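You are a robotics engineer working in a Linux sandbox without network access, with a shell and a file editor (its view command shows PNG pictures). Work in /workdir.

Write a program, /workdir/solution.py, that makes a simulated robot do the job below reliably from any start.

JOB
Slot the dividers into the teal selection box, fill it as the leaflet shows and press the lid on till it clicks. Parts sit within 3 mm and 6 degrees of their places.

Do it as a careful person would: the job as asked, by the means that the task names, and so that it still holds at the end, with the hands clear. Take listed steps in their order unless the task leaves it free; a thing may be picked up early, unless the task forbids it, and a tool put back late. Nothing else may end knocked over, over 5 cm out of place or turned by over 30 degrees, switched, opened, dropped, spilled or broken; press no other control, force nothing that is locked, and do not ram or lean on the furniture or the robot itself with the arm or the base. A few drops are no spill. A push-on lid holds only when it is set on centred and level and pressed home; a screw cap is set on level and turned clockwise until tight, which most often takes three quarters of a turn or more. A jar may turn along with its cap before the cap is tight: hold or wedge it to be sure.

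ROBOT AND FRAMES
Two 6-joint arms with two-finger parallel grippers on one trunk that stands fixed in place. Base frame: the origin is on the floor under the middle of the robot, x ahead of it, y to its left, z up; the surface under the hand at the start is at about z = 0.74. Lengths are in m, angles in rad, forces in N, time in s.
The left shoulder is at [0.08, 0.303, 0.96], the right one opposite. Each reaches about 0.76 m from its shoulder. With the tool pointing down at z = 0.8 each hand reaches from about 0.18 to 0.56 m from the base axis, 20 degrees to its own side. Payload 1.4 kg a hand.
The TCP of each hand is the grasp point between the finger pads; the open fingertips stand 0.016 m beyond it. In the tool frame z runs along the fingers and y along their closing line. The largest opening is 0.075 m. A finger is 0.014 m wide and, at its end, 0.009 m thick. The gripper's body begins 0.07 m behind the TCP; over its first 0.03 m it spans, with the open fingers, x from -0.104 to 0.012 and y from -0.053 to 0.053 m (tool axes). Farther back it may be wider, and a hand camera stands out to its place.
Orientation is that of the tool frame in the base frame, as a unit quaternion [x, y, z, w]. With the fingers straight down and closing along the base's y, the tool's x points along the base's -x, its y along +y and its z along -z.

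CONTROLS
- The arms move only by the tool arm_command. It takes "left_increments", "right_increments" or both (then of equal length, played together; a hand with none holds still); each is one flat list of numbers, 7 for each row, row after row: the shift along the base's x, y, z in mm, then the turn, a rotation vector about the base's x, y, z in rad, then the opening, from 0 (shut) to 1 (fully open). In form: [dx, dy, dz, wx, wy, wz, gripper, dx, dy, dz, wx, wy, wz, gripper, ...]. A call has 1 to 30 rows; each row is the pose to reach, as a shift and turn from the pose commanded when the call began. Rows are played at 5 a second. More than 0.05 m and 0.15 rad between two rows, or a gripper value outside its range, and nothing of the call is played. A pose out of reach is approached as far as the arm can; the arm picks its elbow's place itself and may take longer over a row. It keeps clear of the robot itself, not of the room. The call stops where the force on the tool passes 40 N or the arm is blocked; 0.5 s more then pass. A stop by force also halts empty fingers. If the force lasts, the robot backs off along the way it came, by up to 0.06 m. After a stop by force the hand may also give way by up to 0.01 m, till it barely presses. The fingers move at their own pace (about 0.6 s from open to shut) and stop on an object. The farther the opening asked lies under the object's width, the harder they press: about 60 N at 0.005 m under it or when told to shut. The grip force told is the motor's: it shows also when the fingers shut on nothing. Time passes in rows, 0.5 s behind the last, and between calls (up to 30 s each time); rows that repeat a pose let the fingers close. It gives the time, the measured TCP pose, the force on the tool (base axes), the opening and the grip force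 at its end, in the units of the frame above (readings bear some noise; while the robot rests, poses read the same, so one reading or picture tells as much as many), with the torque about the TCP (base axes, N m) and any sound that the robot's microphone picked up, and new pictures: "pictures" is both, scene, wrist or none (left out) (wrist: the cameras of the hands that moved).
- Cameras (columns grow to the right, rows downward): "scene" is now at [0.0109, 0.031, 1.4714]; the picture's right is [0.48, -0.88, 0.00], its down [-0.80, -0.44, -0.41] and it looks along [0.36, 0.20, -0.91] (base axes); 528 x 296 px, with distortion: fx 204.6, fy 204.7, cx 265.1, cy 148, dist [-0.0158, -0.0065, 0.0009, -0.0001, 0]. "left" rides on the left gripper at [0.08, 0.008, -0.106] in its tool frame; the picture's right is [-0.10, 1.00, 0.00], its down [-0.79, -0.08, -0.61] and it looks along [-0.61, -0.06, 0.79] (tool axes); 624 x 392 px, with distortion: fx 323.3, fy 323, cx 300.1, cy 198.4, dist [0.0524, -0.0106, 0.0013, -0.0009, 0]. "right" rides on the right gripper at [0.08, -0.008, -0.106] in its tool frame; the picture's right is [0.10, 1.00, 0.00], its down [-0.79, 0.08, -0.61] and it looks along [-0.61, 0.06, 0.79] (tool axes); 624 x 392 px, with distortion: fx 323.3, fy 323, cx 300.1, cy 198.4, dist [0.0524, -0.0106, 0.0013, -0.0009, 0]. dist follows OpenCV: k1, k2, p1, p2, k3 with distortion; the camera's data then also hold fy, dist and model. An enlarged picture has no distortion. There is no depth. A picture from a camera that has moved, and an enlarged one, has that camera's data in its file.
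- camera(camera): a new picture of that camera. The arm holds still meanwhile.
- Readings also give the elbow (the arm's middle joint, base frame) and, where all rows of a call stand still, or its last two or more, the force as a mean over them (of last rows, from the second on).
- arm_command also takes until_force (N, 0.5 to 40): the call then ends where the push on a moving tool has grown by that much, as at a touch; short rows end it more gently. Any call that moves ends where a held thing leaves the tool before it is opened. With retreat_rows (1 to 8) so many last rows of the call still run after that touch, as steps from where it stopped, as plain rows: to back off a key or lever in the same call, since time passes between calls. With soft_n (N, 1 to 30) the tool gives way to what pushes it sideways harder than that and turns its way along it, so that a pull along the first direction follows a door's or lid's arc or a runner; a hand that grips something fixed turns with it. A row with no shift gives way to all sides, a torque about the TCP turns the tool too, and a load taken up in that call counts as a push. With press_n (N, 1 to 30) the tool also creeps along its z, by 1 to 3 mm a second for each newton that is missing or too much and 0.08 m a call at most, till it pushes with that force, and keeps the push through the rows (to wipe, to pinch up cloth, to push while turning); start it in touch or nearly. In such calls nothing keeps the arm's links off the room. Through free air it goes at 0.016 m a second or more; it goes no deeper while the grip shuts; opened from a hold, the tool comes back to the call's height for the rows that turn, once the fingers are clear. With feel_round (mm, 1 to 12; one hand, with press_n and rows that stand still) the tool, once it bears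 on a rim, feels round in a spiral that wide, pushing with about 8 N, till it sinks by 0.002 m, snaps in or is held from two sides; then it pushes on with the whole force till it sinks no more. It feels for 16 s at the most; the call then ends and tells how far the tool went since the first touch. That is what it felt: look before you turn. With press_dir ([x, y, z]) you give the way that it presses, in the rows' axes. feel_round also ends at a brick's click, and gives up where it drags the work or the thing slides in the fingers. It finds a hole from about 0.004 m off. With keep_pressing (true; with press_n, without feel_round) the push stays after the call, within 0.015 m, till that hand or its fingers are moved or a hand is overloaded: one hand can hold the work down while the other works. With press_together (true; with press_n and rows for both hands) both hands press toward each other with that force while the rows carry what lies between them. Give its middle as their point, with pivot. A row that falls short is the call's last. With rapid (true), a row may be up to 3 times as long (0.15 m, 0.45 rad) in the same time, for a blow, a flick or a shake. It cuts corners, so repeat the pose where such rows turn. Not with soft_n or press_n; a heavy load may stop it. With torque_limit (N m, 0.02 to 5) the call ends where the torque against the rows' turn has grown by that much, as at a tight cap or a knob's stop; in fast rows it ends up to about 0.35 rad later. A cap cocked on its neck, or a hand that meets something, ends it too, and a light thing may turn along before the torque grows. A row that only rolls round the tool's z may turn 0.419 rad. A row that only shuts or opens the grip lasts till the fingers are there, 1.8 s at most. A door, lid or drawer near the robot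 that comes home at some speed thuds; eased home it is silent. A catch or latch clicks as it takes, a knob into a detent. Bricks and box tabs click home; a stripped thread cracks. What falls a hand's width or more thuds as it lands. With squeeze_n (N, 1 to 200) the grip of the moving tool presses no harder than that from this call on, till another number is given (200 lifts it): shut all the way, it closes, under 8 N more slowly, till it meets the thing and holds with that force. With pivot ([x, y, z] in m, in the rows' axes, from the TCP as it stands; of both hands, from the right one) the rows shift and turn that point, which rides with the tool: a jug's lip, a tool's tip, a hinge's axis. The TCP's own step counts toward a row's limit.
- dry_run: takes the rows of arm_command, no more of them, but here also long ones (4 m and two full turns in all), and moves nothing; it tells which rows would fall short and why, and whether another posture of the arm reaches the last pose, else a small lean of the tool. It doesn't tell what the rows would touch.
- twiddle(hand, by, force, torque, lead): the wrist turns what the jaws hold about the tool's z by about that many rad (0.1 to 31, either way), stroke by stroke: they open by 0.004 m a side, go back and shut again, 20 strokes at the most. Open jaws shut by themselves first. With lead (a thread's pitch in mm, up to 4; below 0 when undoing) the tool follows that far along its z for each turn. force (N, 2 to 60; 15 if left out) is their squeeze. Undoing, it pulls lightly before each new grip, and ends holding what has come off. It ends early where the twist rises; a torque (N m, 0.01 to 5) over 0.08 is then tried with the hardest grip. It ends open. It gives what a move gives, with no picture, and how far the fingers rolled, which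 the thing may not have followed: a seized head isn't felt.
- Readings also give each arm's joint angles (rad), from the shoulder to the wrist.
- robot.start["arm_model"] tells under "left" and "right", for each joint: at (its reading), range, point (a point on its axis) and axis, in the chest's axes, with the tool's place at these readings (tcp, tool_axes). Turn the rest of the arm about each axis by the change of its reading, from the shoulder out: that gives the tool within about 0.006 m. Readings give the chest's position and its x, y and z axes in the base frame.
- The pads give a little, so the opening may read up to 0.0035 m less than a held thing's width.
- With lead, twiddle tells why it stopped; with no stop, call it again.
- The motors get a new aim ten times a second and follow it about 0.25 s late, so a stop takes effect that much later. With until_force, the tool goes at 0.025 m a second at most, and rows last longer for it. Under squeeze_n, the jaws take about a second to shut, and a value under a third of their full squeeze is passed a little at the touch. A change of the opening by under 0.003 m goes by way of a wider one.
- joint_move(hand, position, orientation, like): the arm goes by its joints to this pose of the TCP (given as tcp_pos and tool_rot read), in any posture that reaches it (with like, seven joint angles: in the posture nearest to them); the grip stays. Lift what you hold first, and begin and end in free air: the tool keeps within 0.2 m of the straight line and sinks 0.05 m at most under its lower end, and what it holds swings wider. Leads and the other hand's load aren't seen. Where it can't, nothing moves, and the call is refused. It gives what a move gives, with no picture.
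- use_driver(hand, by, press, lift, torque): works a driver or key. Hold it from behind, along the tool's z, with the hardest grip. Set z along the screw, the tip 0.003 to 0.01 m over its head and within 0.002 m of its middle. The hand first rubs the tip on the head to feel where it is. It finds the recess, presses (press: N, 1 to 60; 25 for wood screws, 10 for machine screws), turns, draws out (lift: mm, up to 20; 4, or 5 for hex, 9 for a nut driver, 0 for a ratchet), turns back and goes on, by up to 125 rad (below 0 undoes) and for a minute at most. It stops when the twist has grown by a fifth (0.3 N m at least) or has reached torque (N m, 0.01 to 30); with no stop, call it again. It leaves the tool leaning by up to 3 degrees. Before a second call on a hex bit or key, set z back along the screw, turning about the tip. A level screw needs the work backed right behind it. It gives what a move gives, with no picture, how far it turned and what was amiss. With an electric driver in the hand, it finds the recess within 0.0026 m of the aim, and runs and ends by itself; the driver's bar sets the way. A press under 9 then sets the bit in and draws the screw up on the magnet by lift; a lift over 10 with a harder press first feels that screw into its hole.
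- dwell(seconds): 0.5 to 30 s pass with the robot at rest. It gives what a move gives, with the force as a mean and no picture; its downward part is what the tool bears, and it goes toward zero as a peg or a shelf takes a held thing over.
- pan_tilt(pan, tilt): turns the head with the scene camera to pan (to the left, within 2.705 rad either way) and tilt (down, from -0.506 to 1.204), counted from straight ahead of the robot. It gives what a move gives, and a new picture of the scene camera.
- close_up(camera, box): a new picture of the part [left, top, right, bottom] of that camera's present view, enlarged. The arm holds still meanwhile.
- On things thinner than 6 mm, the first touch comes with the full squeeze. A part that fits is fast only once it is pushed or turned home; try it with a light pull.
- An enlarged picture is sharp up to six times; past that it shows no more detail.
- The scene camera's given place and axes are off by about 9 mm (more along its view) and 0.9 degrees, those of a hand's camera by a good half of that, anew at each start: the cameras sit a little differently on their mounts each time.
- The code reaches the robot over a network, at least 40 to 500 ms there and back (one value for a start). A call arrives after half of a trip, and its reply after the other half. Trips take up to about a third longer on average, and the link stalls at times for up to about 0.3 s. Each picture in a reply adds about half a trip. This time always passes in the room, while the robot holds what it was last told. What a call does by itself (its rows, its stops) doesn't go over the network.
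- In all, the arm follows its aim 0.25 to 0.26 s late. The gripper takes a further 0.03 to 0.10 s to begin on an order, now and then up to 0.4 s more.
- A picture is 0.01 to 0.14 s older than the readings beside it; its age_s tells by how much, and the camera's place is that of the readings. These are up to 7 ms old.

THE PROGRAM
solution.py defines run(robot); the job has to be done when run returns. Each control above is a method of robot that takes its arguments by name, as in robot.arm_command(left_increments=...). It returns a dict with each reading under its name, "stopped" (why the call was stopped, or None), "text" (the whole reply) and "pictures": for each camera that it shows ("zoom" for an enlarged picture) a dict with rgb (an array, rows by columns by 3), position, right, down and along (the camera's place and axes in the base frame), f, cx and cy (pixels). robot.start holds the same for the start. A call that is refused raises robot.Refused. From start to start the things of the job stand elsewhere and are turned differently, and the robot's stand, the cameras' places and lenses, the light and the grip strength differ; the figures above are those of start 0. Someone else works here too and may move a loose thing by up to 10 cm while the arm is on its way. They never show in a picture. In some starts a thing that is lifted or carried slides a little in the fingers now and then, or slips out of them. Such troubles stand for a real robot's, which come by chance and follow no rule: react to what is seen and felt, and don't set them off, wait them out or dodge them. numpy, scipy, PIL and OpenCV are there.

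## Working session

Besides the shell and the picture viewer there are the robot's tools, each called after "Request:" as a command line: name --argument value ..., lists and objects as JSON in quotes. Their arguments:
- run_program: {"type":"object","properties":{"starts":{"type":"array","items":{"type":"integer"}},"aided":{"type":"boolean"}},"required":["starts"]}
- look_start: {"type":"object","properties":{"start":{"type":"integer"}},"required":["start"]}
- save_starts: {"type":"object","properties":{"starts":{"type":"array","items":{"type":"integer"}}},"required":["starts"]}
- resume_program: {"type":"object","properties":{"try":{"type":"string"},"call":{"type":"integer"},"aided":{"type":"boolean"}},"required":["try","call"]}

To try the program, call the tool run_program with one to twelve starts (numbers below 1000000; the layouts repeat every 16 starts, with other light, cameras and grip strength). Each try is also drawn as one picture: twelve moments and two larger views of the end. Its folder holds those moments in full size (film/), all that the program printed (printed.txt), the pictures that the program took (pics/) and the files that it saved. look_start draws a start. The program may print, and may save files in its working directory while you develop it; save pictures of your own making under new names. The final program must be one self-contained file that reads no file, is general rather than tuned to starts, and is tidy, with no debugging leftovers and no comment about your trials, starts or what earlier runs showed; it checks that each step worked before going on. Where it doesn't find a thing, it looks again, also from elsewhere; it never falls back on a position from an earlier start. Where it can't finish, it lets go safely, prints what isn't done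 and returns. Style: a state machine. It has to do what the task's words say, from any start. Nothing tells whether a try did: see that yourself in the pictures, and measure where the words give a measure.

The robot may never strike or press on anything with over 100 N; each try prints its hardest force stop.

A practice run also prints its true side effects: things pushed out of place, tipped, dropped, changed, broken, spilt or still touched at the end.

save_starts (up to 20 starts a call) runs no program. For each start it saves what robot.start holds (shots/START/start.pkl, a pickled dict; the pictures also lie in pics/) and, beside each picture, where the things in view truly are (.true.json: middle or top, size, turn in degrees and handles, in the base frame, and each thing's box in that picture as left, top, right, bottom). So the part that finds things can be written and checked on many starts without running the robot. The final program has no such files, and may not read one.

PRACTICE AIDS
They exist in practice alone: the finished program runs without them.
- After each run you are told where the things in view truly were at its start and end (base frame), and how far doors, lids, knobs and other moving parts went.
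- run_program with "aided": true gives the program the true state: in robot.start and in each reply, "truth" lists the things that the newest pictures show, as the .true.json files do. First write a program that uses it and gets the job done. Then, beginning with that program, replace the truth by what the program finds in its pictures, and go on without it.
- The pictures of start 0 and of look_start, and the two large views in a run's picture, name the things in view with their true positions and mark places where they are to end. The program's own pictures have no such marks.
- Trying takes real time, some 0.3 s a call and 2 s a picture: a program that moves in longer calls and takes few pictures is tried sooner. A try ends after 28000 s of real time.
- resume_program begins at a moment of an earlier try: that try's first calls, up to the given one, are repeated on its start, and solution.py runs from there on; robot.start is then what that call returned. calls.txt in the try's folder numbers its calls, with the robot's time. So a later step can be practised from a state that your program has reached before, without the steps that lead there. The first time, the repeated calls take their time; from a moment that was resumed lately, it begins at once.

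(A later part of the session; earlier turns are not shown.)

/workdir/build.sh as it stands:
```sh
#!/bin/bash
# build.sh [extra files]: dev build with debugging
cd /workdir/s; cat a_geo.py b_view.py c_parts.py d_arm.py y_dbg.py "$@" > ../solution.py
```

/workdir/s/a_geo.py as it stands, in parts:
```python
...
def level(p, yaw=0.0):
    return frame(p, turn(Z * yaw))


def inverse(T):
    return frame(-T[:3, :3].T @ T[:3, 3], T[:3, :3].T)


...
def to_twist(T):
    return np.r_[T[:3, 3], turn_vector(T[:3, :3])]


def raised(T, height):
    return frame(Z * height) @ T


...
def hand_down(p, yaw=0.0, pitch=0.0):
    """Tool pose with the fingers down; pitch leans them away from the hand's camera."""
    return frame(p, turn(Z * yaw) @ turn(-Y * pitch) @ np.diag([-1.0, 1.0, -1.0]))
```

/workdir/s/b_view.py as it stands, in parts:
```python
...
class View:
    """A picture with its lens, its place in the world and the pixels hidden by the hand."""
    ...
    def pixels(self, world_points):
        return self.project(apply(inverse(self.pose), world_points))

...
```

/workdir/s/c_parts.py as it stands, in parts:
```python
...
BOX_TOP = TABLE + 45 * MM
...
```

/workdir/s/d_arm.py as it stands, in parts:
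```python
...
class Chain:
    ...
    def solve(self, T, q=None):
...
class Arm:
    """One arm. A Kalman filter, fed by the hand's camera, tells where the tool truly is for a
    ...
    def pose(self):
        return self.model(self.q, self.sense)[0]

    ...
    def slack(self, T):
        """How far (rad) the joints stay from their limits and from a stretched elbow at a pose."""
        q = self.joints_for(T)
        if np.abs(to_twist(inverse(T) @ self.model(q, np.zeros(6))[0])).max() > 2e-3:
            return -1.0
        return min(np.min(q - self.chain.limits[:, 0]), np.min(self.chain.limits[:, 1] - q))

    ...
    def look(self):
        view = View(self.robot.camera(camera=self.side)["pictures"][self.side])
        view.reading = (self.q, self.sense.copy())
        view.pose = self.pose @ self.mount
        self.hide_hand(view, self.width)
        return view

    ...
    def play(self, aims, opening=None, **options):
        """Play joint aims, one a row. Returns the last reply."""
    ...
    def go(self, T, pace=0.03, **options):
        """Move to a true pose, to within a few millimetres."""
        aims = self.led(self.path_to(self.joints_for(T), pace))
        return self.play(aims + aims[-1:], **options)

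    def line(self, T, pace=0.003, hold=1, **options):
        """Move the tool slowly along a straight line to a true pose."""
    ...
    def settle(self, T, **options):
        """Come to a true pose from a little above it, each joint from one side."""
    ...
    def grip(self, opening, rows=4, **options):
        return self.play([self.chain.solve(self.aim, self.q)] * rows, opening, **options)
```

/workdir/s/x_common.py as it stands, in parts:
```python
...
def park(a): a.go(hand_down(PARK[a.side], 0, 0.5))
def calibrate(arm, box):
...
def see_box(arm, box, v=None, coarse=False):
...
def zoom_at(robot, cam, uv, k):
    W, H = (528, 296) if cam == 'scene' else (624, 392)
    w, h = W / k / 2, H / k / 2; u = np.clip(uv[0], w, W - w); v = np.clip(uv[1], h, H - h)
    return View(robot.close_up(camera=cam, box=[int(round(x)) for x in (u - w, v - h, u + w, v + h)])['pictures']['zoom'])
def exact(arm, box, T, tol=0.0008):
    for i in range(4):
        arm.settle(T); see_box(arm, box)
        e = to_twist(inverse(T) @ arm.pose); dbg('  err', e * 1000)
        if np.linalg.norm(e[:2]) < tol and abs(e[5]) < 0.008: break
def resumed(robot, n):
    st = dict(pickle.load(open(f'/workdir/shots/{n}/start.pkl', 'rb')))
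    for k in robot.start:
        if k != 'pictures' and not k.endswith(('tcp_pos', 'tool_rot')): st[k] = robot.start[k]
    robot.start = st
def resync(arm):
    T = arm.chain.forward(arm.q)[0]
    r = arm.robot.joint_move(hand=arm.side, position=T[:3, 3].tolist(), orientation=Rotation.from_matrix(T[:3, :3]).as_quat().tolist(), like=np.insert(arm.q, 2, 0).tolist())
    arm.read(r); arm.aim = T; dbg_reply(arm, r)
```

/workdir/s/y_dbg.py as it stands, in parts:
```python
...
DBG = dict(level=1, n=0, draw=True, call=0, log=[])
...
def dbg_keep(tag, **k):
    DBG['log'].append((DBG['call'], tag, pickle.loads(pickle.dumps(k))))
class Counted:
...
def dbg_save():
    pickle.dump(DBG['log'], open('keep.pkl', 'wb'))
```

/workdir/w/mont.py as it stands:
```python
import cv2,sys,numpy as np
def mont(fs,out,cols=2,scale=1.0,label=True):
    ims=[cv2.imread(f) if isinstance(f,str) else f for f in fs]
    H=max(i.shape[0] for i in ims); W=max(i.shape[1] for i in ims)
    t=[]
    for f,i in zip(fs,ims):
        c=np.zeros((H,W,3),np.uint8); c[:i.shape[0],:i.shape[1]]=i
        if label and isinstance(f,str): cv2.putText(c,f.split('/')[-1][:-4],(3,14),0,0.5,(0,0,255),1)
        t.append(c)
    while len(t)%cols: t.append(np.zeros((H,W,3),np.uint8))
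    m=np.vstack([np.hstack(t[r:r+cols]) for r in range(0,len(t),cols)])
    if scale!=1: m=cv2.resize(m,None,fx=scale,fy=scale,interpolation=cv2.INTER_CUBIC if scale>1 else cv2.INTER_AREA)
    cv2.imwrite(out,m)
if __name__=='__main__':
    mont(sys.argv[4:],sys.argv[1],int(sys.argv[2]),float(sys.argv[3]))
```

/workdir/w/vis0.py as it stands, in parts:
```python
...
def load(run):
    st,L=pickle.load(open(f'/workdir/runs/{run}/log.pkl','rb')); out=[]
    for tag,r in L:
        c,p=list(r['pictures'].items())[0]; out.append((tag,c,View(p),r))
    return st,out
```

View /workdir/w/a.png

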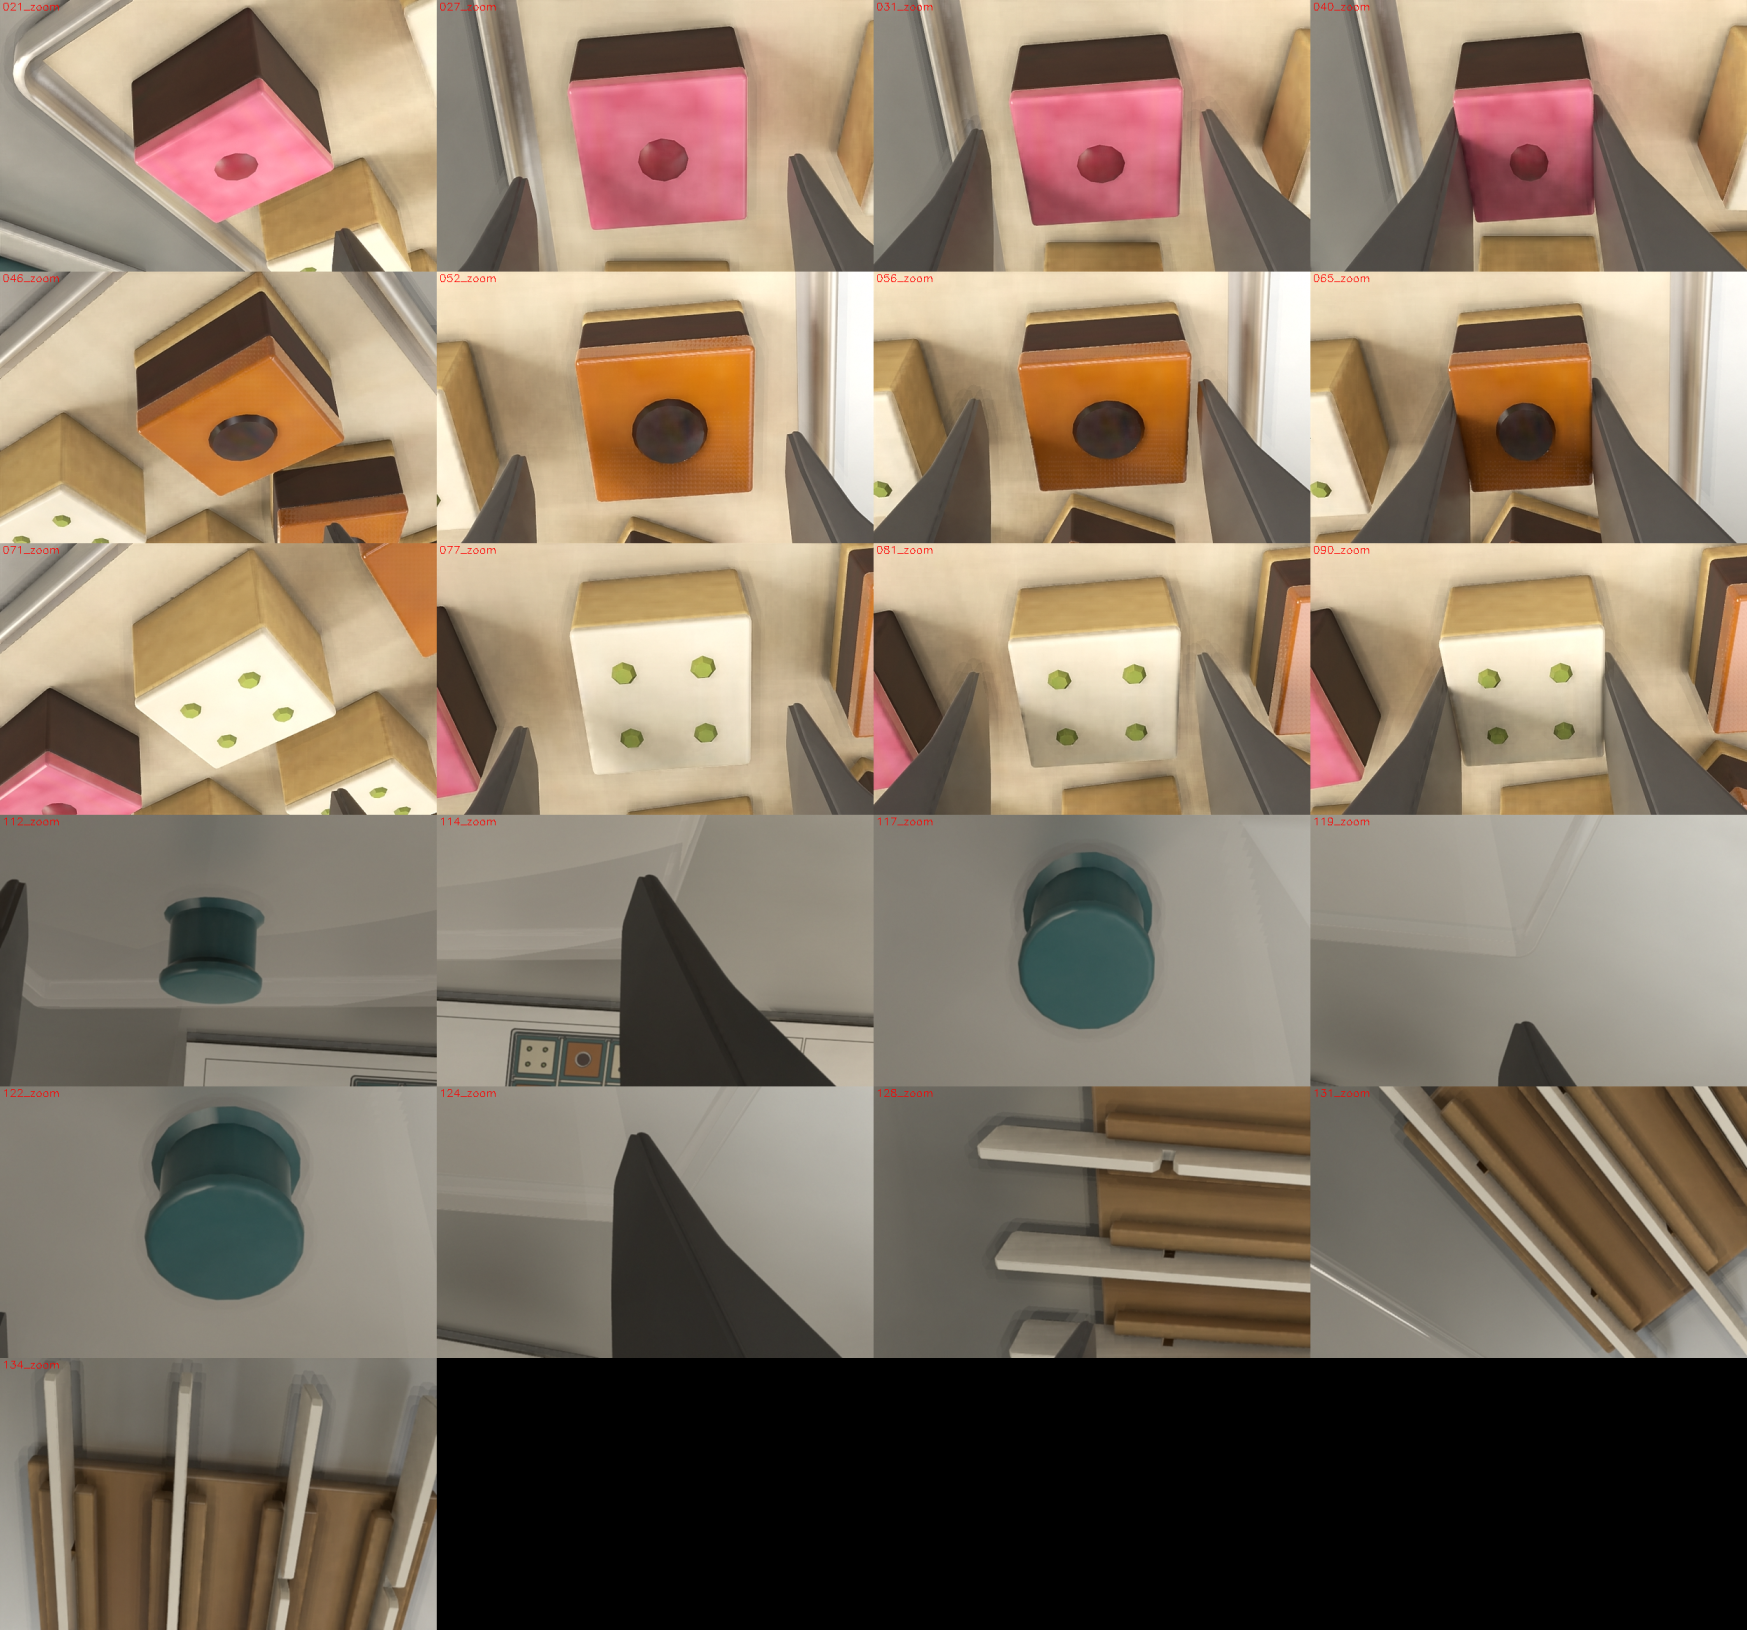

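```bash
cd /workdir/s && cat > x7.py <<'EOF'
def run(robot):
    robot = Counted(robot); DBG['level'] = 1; DBG['draw'] = False
    print({k: robot.start[k] for k in ('right_tcp_pos', 'right_contact_force', 'right_grip_width')})
    resumed(robot, 1)
    sc = View(robot.camera(camera='scene')['pictures']['scene'])
    zoom_at(robot, 'scene', sc.pixels([0.389, -0.014, 0.79]), 5); robot.camera(camera='right')
    r = robot.arm_command(right_increments=[0, 0, 0, 0, 0, 0, 0.2] * 3, pictures='none'); print(r['right_tcp_pos'], r['right_contact_force'])
    zoom_at(robot, 'scene', sc.pixels([0.389, -0.014, 0.79]), 5)
EOF
../build.sh x_common.py x7.py; grep -n "placed\|err" ../runs/013_start1/dbg.txt | tail -4
```

```text
76:113   err [ 0.7 -1.4  3.4  3.4 10.7  0.8]
79:115   err [-0.1 -0.2 -0.5  7.   3.3  0.1]
80:117 placed [-0.7 -0.2 -0.5  2.  -6.8 -2.1] [ 2.4 -1.   5. ]
82:118 placed [-1.2 -0.2 -0.6  2.6 -8.1 -2. ] [ 2.4 -1.   5. ]
```

Request:
resume_program --try "013_start1" --call 117

```text
start 1: the program ran to its end; ended at 208 s after 5 calls; force stops 0; side effects: sel divider0 is still touched; picture: runs/019_start1/film.png
truly, at the start (base frame, m): cream divider middle [0.285, -0.28, 0.759], turned -89.0 degrees; cream divider middle [0.318, -0.279, 0.759], turned -89.0 degrees; cream divider middle [0.351, -0.279, 0.759], turned -89.0 degrees; cream divider middle [0.384, -0.278, 0.759], turned -89.0 degrees; raspberry brownie middle [0.369, 0.183, 0.759], turned -102.0 degrees; toffee brownie middle [0.407, 0.32, 0.759], turned -109.0 degrees; toffee brownie middle [0.474, 0.29, 0.759], turned -138.0 degrees; toffee brownie middle [0.553, 0.28, 0.759], turned -107.0 degrees; toffee brownie middle [0.535, 0.212, 0.759], turned -102.0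 degrees; pistachio blondie middle [0.388, 0.252, 0.759], turned -109.0 degrees; pistachio blondie middle [0.461, 0.232, 0.759], turned -104.0 degrees; pistachio blondie middle [0.443, 0.163, 0.759], turned -107.0 degrees; pistachio blondie middle [0.516, 0.143, 0.759], turned -102.0 degrees; clear lid middle [0.52, -0.245, 0.756], turned -165.0 degrees; pink tip cover middle [0.346, 0.51, 0.761], turned -90.0 degrees; teal selection box middle [0.39, -0.015, 0.765], turned -90.0 degrees
truly, at the end (base frame, m): cream divider middle [0.415, -0.013, 0.761], turned -90.0 degrees; cream divider middle [0.363, -0.014, 0.761], turned -90.0 degrees; cream divider middle [0.389, 0.013, 0.761], turned -180.0 degrees; cream divider middle [0.386, -0.039, 0.779], turned 180.0 degrees; raspberry brownie middle [0.369, 0.183, 0.759], turned -102.0 degrees; toffee brownie middle [0.407, 0.32, 0.759], turned -109.0 degrees; toffee brownie middle [0.474, 0.29, 0.759], turned -138.0 degrees; toffee brownie middle [0.553, 0.28, 0.759], turned -107.0 degrees; toffee brownie middle [0.535, 0.212, 0.759], turned -102.0 degrees; pistachio blondie middle [0.388, 0.252, 0.759], turned -109.0 degrees; pistachio blondie middle [0.461, 0.232, 0.759], turned -104.0 degrees; pistachio blondie middle [0.443, 0.163, 0.759], turned -107.0 degrees; pistachio blondie middle [0.516, 0.143, 0.759], turned -102.0 degrees; clear lid middle [0.52, -0.245, 0.756], turned -165.0 degrees; teal selection box middle [0.389, -0.014, 0.765], turned -90.0 degrees; divider rack middle [0.34, -0.281, 0.748], turned -89.0 degrees
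{'right_tcp_pos': [0.3873, -0.03, 0.7907], 'right_contact_force': [5.7, 1.3, 11.9], 'right_grip_width': 0.0026}
[0.3854, -0.0314, 0.7771] [0.6, -1.9, 8.6]
```

```bash
cd /workdir/runs/019_start1; python3 ../../w/mont.py ../../w/a.png 3 0.9 $(ls pics/*zoom.png pics/*right.png); python3 -c "
import json;print(json.load(open('../013_start1/pics/144_right.json'))['position'])"; cat pics/*right.json | tr -d ' \n' | cut -c1-200
```

```text
[0.3073, -0.0456, 0.8822]
{"position":[0.3072,-0.045,0.896],"right":[-0.1141,0.9924,0.0464],"down":[0.7766,0.0599,0.6272],"along":[0.6196,0.1076,-0.7775],"f":323.3,"cx":300.1,"cy":198.4,"fy":323.0,"dist":[0.0524,-0.0106,0.0013
```

View /workdir/w/a.png

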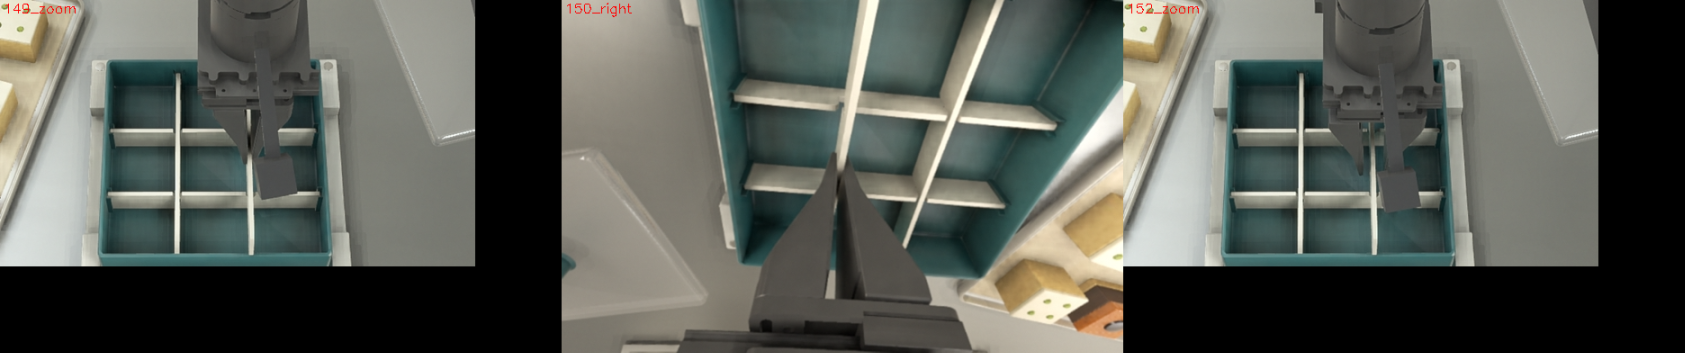

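```bash
cd /workdir/s && cat > x8.py <<'EOF'
def both(R, scene, P, tag, k=4.5):
    v = R.look(); dbg_keep(tag, pic=R.robot.last['pictures'][R.side], pose=v.pose, hidden=v.hidden, tool=R.pose, width=R.width)
    zoom_at(R.robot, 'scene', scene.pixels(P), k); dbg_keep(tag + '_scene', pic=R.robot.last['pictures']['zoom'], tool=R.pose)
    return v
def show(r): print([l for l in r['text'].split('\n') if not l.startswith(('left', 'truth', 'chest', 'head', 'right_e', 'right_j', 'right j', 'right_tool'))])
def run(robot):
    robot = Counted(robot); DBG['level'] = 1; DBG['draw'] = False
    L, R = Arm(robot, 'left'), Arm(robot, 'right')
    for a in (L, R): resync(a); park(a)
    scene = View(robot.pan_tilt(pan=0.0, tilt=1.1)['pictures']['scene'])
    box = level([0.39, -0.015, BOX_TOP])
    try:
        DBG['level'] = 0; calibrate(R, box); DBG['level'] = 1
        G = hand_down([0.52, -0.245, 0.773], np.radians(15), 0.2); P = hand_down([0.39, -0.015, 0.785 + 0.022], 0, 0.2)
        print(R.slack(G), R.slack(P))
        R.go(raised(G, 0.06), opening=0.045); R.settle(raised(G, 0.025)); both(R, scene, G[:3, 3], 'hover'); R.line(G)
        r = R.grip(0, 5, squeeze_n=40); print(R.width, r['right_finger_force'])
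        both(R, scene, G[:3, 3], 'gripped')
        R.line(raised(G, 0.07), 0.008); both(R, scene, R.pose[:3, 3], 'lifted')
        R.go(raised(P, 0.06), 0.02); see_box(R, box, both(R, scene, R.pose[:3, 3], 'high'))
        exact(R, box, raised(P, 0.022)); both(R, scene, R.pose[:3, 3], 'low')
        r = R.line(P, 0.002); print(to_twist(inverse(P) @ R.pose) * 1000); show(r); both(R, scene, R.pose[:3, 3], 'on')
        for f in (8, 16, 30):
            r = R.play([R.chain.solve(R.aim, R.q)] * 10, press_n=f, press_dir=[0, 0, -1]); print(f, to_twist(inverse(P) @ R.pose) * 1000); show(r)
        both(R, scene, R.pose[:3, 3], 'pressed')
        r = R.grip(0.045); show(r); R.line(raised(P, 0.06), 0.008); both(R, scene, P[:3, 3], 'free')
    finally:
        dbg_save()
EOF
../build.sh x_common.py x8.py
```

```text
(no output)
```

Request:
run_program --starts '[1]'

```text
start 1: the program ran to its end; ended at 80 s after 51 calls; force stops 0; side effects: none; picture: runs/020_start1/film.png
truly, at the start (base frame, m): cream divider middle [0.285, -0.28, 0.759], turned -89.0 degrees; cream divider middle [0.318, -0.279, 0.759], turned -89.0 degrees; cream divider middle [0.351, -0.279, 0.759], turned -89.0 degrees; cream divider middle [0.384, -0.278, 0.759], turned -89.0 degrees; raspberry brownie middle [0.369, 0.183, 0.759], turned -102.0 degrees; toffee brownie middle [0.407, 0.32, 0.759], turned -109.0 degrees; toffee brownie middle [0.474, 0.29, 0.759], turned -138.0 degrees; toffee brownie middle [0.553, 0.28, 0.759], turned -107.0 degrees; toffee brownie middle [0.535, 0.212, 0.759], turned -102.0 degrees; pistachio blondie middle [0.388, 0.252, 0.759], turned -109.0 degrees; pistachio blondie middle [0.461, 0.232, 0.759], turned -104.0 degrees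; pistachio blondie middle [0.443, 0.163, 0.759], turned -107.0 degrees; pistachio blondie middle [0.516, 0.143, 0.759], turned -102.0 degrees; clear lid middle [0.52, -0.245, 0.756], turned -165.0 degrees; pink tip cover middle [0.346, 0.51, 0.761], turned -90.0 degrees; teal selection box middle [0.39, -0.015, 0.765], turned -90.0 degrees
truly, at the end (base frame, m): cream divider middle [0.285, -0.28, 0.759], turned -89.0 degrees; cream divider middle [0.318, -0.279, 0.759], turned -89.0 degrees; cream divider middle [0.351, -0.279, 0.759], turned -89.0 degrees; cream divider middle [0.384, -0.278, 0.759], turned -89.0 degrees; raspberry brownie middle [0.369, 0.183, 0.759], turned -102.0 degrees; toffee brownie middle [0.407, 0.32, 0.759], turned -109.0 degrees; toffee brownie middle [0.474, 0.29, 0.759], turned -138.0 degrees; toffee brownie middle [0.553, 0.28, 0.759], turned -107.0 degrees; toffee brownie middle [0.535, 0.212, 0.759], turned -102.0 degrees; pistachio blondie middle [0.388, 0.252, 0.759], turned -109.0 degrees; pistachio blondie middle [0.461, 0.232, 0.759], turned -104.0 degrees; pistachio blondie middle [0.443, 0.163, 0.759], turned -107.0 degrees; pistachio blondie middle [0.516, 0.143, 0.759], turned -102.0 degrees; clear lid middle [0.389, -0.014, 0.793], turned 180.0 degrees; teal selection box middle [0.389, -0.014, 0.765], turned -90.0 degrees; brownie tray middle [0.461, 0.232, 0.745], turned -105.0 degrees
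0.8852124041365966 0.8213866504225991
0.0262 33.8
31 box right [ 0.8  0.2  0.7  1.9 -2.5  0.9] share 0.43 n 67 surprise 0.8 False
33 box right [-0.8 -0.9 -0.8 -2.6  2.2  1.4] share 0.49 n 76 surprise 0.9 False
33   err [ 3.5 -3.   3.9  8.9 11.9  0. ]
35 box right [ 0.3 -0.3  0.1 -0.1 -1.3 -0.1] share 0.47 n 70 surprise 0.4 False
35   err [-0.7  0.5 -0.7  0.7 -0.8  1.7]
37 box right [-0.1  0.  -0.2 -0.1 -0.3  0.8] share 0.47 n 72 surprise 0.3 False
37   err [-0.   0.   0.7  1.9  0.7 -0.5]
[-1.6  0.1 -7.7 -2.8 -1.9 -1.9]
['clock: 64.9', 'right_tcp_pos: [0.3887, -0.0055, 0.8153]', 'right_contact_force: [0.4, 0.4, 6.1]', 'right_ft_torque: [-0.36, -0.23, -0.07]', 'right_grip_width: 0.0261', 'right_finger_force: 33.5']
8 [-1.   0.4 -0.8 -2.4 -7.5 -0.4]
['clock: 68.0', 'right_tcp_pos: [0.3896, -0.0047, 0.8087]', 'right_contact_force: [0.0, 0.1, 9.6]', 'right_mean force: [0.47, 0.21, 7.68]', 'right_ft_torque: [-0.12, 0.38, 0.0]', 'right_grip_width: 0.0261', 'right_finger_force: 32.8']
16 [-1.5  0.5  1.4 -4.1 -9.8 -1.1]
['clock: 70.7', 'right_tcp_pos: [0.3902, -0.0046, 0.8071]', 'right_contact_force: [-1.6, -0.6, 16.8]', 'right_mean force: [0.23, -0.33, 14.48]', 'right_ft_torque: [-0.31, 0.36, -0.04]', 'right_grip_width: 0.0261', 'right_finger_force: 32.9']
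45   ! None ['heard: snap']
30 [-0.9  0.4  4.  -3.5 -9.  -2.2]
['clock: 73.3', 'right_tcp_pos: [0.3905, -0.005, 0.8043]', 'right_contact_force: [-5.4, -4.4, 29.0]', 'right_mean force: [-3.56, -3.37, 25.02]', 'right_ft_torque: [-0.57, 0.38, -0.09]', 'right_grip_width: 0.0261', 'right_finger_force: 32.9', 'heard: snap']
['clock: 76.7', 'right_tcp_pos: [0.3914, -0.0057, 0.8094]', 'right_contact_force: [0.2, 0.1, -0.1]', 'right_mean force: [-0.46, -0.27, -0.22]', 'right_ft_torque: [0.02, 0.02, 0.03]', 'right_grip_width: 0.0449', 'right_finger_force: 0.1']
```

```bash
cd /workdir/runs/020_start1; python3 - <<'EOF'
import pickle,sys,numpy as np
sys.path.insert(0,'/workdir/w')
from mont import mont
L=pickle.load(open('keep.pkl','rb'))
mont([np.asarray(k['pic']['rgb'])[...,::-1].astype(np.uint8) for c,t,k in L if not t.startswith(('gripped','pressed'))],'/workdir/w/a.png',4,0.75)
EOF
```

```text
(no output)
```

View /workdir/w/a.png

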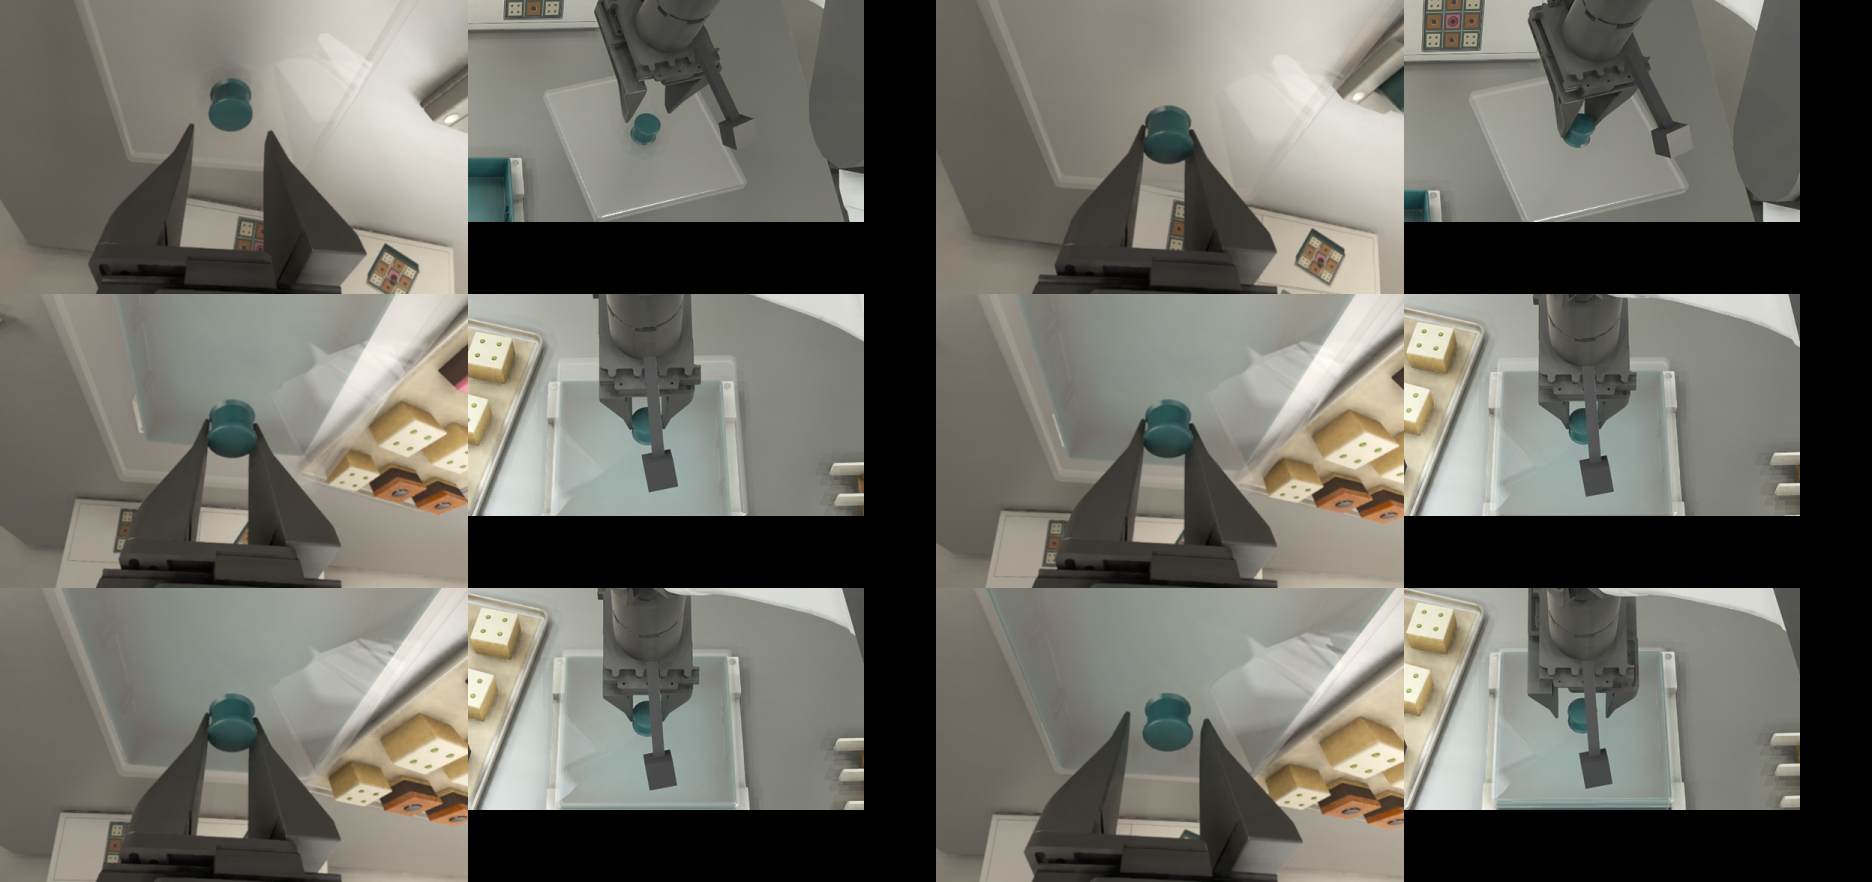

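```bash
cd /workdir/runs/020_start1; python3 - <<'EOF'
import pickle,sys,numpy as np,cv2
sys.path.insert(0,'/workdir/w')
from mont import mont
L={t:np.asarray(k['pic']['rgb'])[...,::-1].astype(np.float32) for c,t,k in pickle.load(open('keep.pkl','rb'))}
def enh(a,k=4): return np.clip((a-cv2.GaussianBlur(a,(0,0),12))*k+128,0,255).astype(np.uint8)
up=lambda a,k: cv2.resize(a,None,fx=k,fy=k,interpolation=cv2.INTER_CUBIC)
ims=[up(enh(L['lifted_scene'])[60:296,70:400],2.3),up(enh(L['lifted']),1.25),up(enh(L['high_scene'])[50:296,70:400],2.3),up(enh(L['high']),1.25)]
ims+=[up(cv2.imread('../013_start1/pics/046_zoom.png')[80:170,80:380],2.6),up(cv2.imread('../018_start1/pics/128_zoom.png')[0:280,120:450],1.9)]
mont(ims,'/workdir/w/a.png',2,1)
EOF
```

```text
(no output)
```

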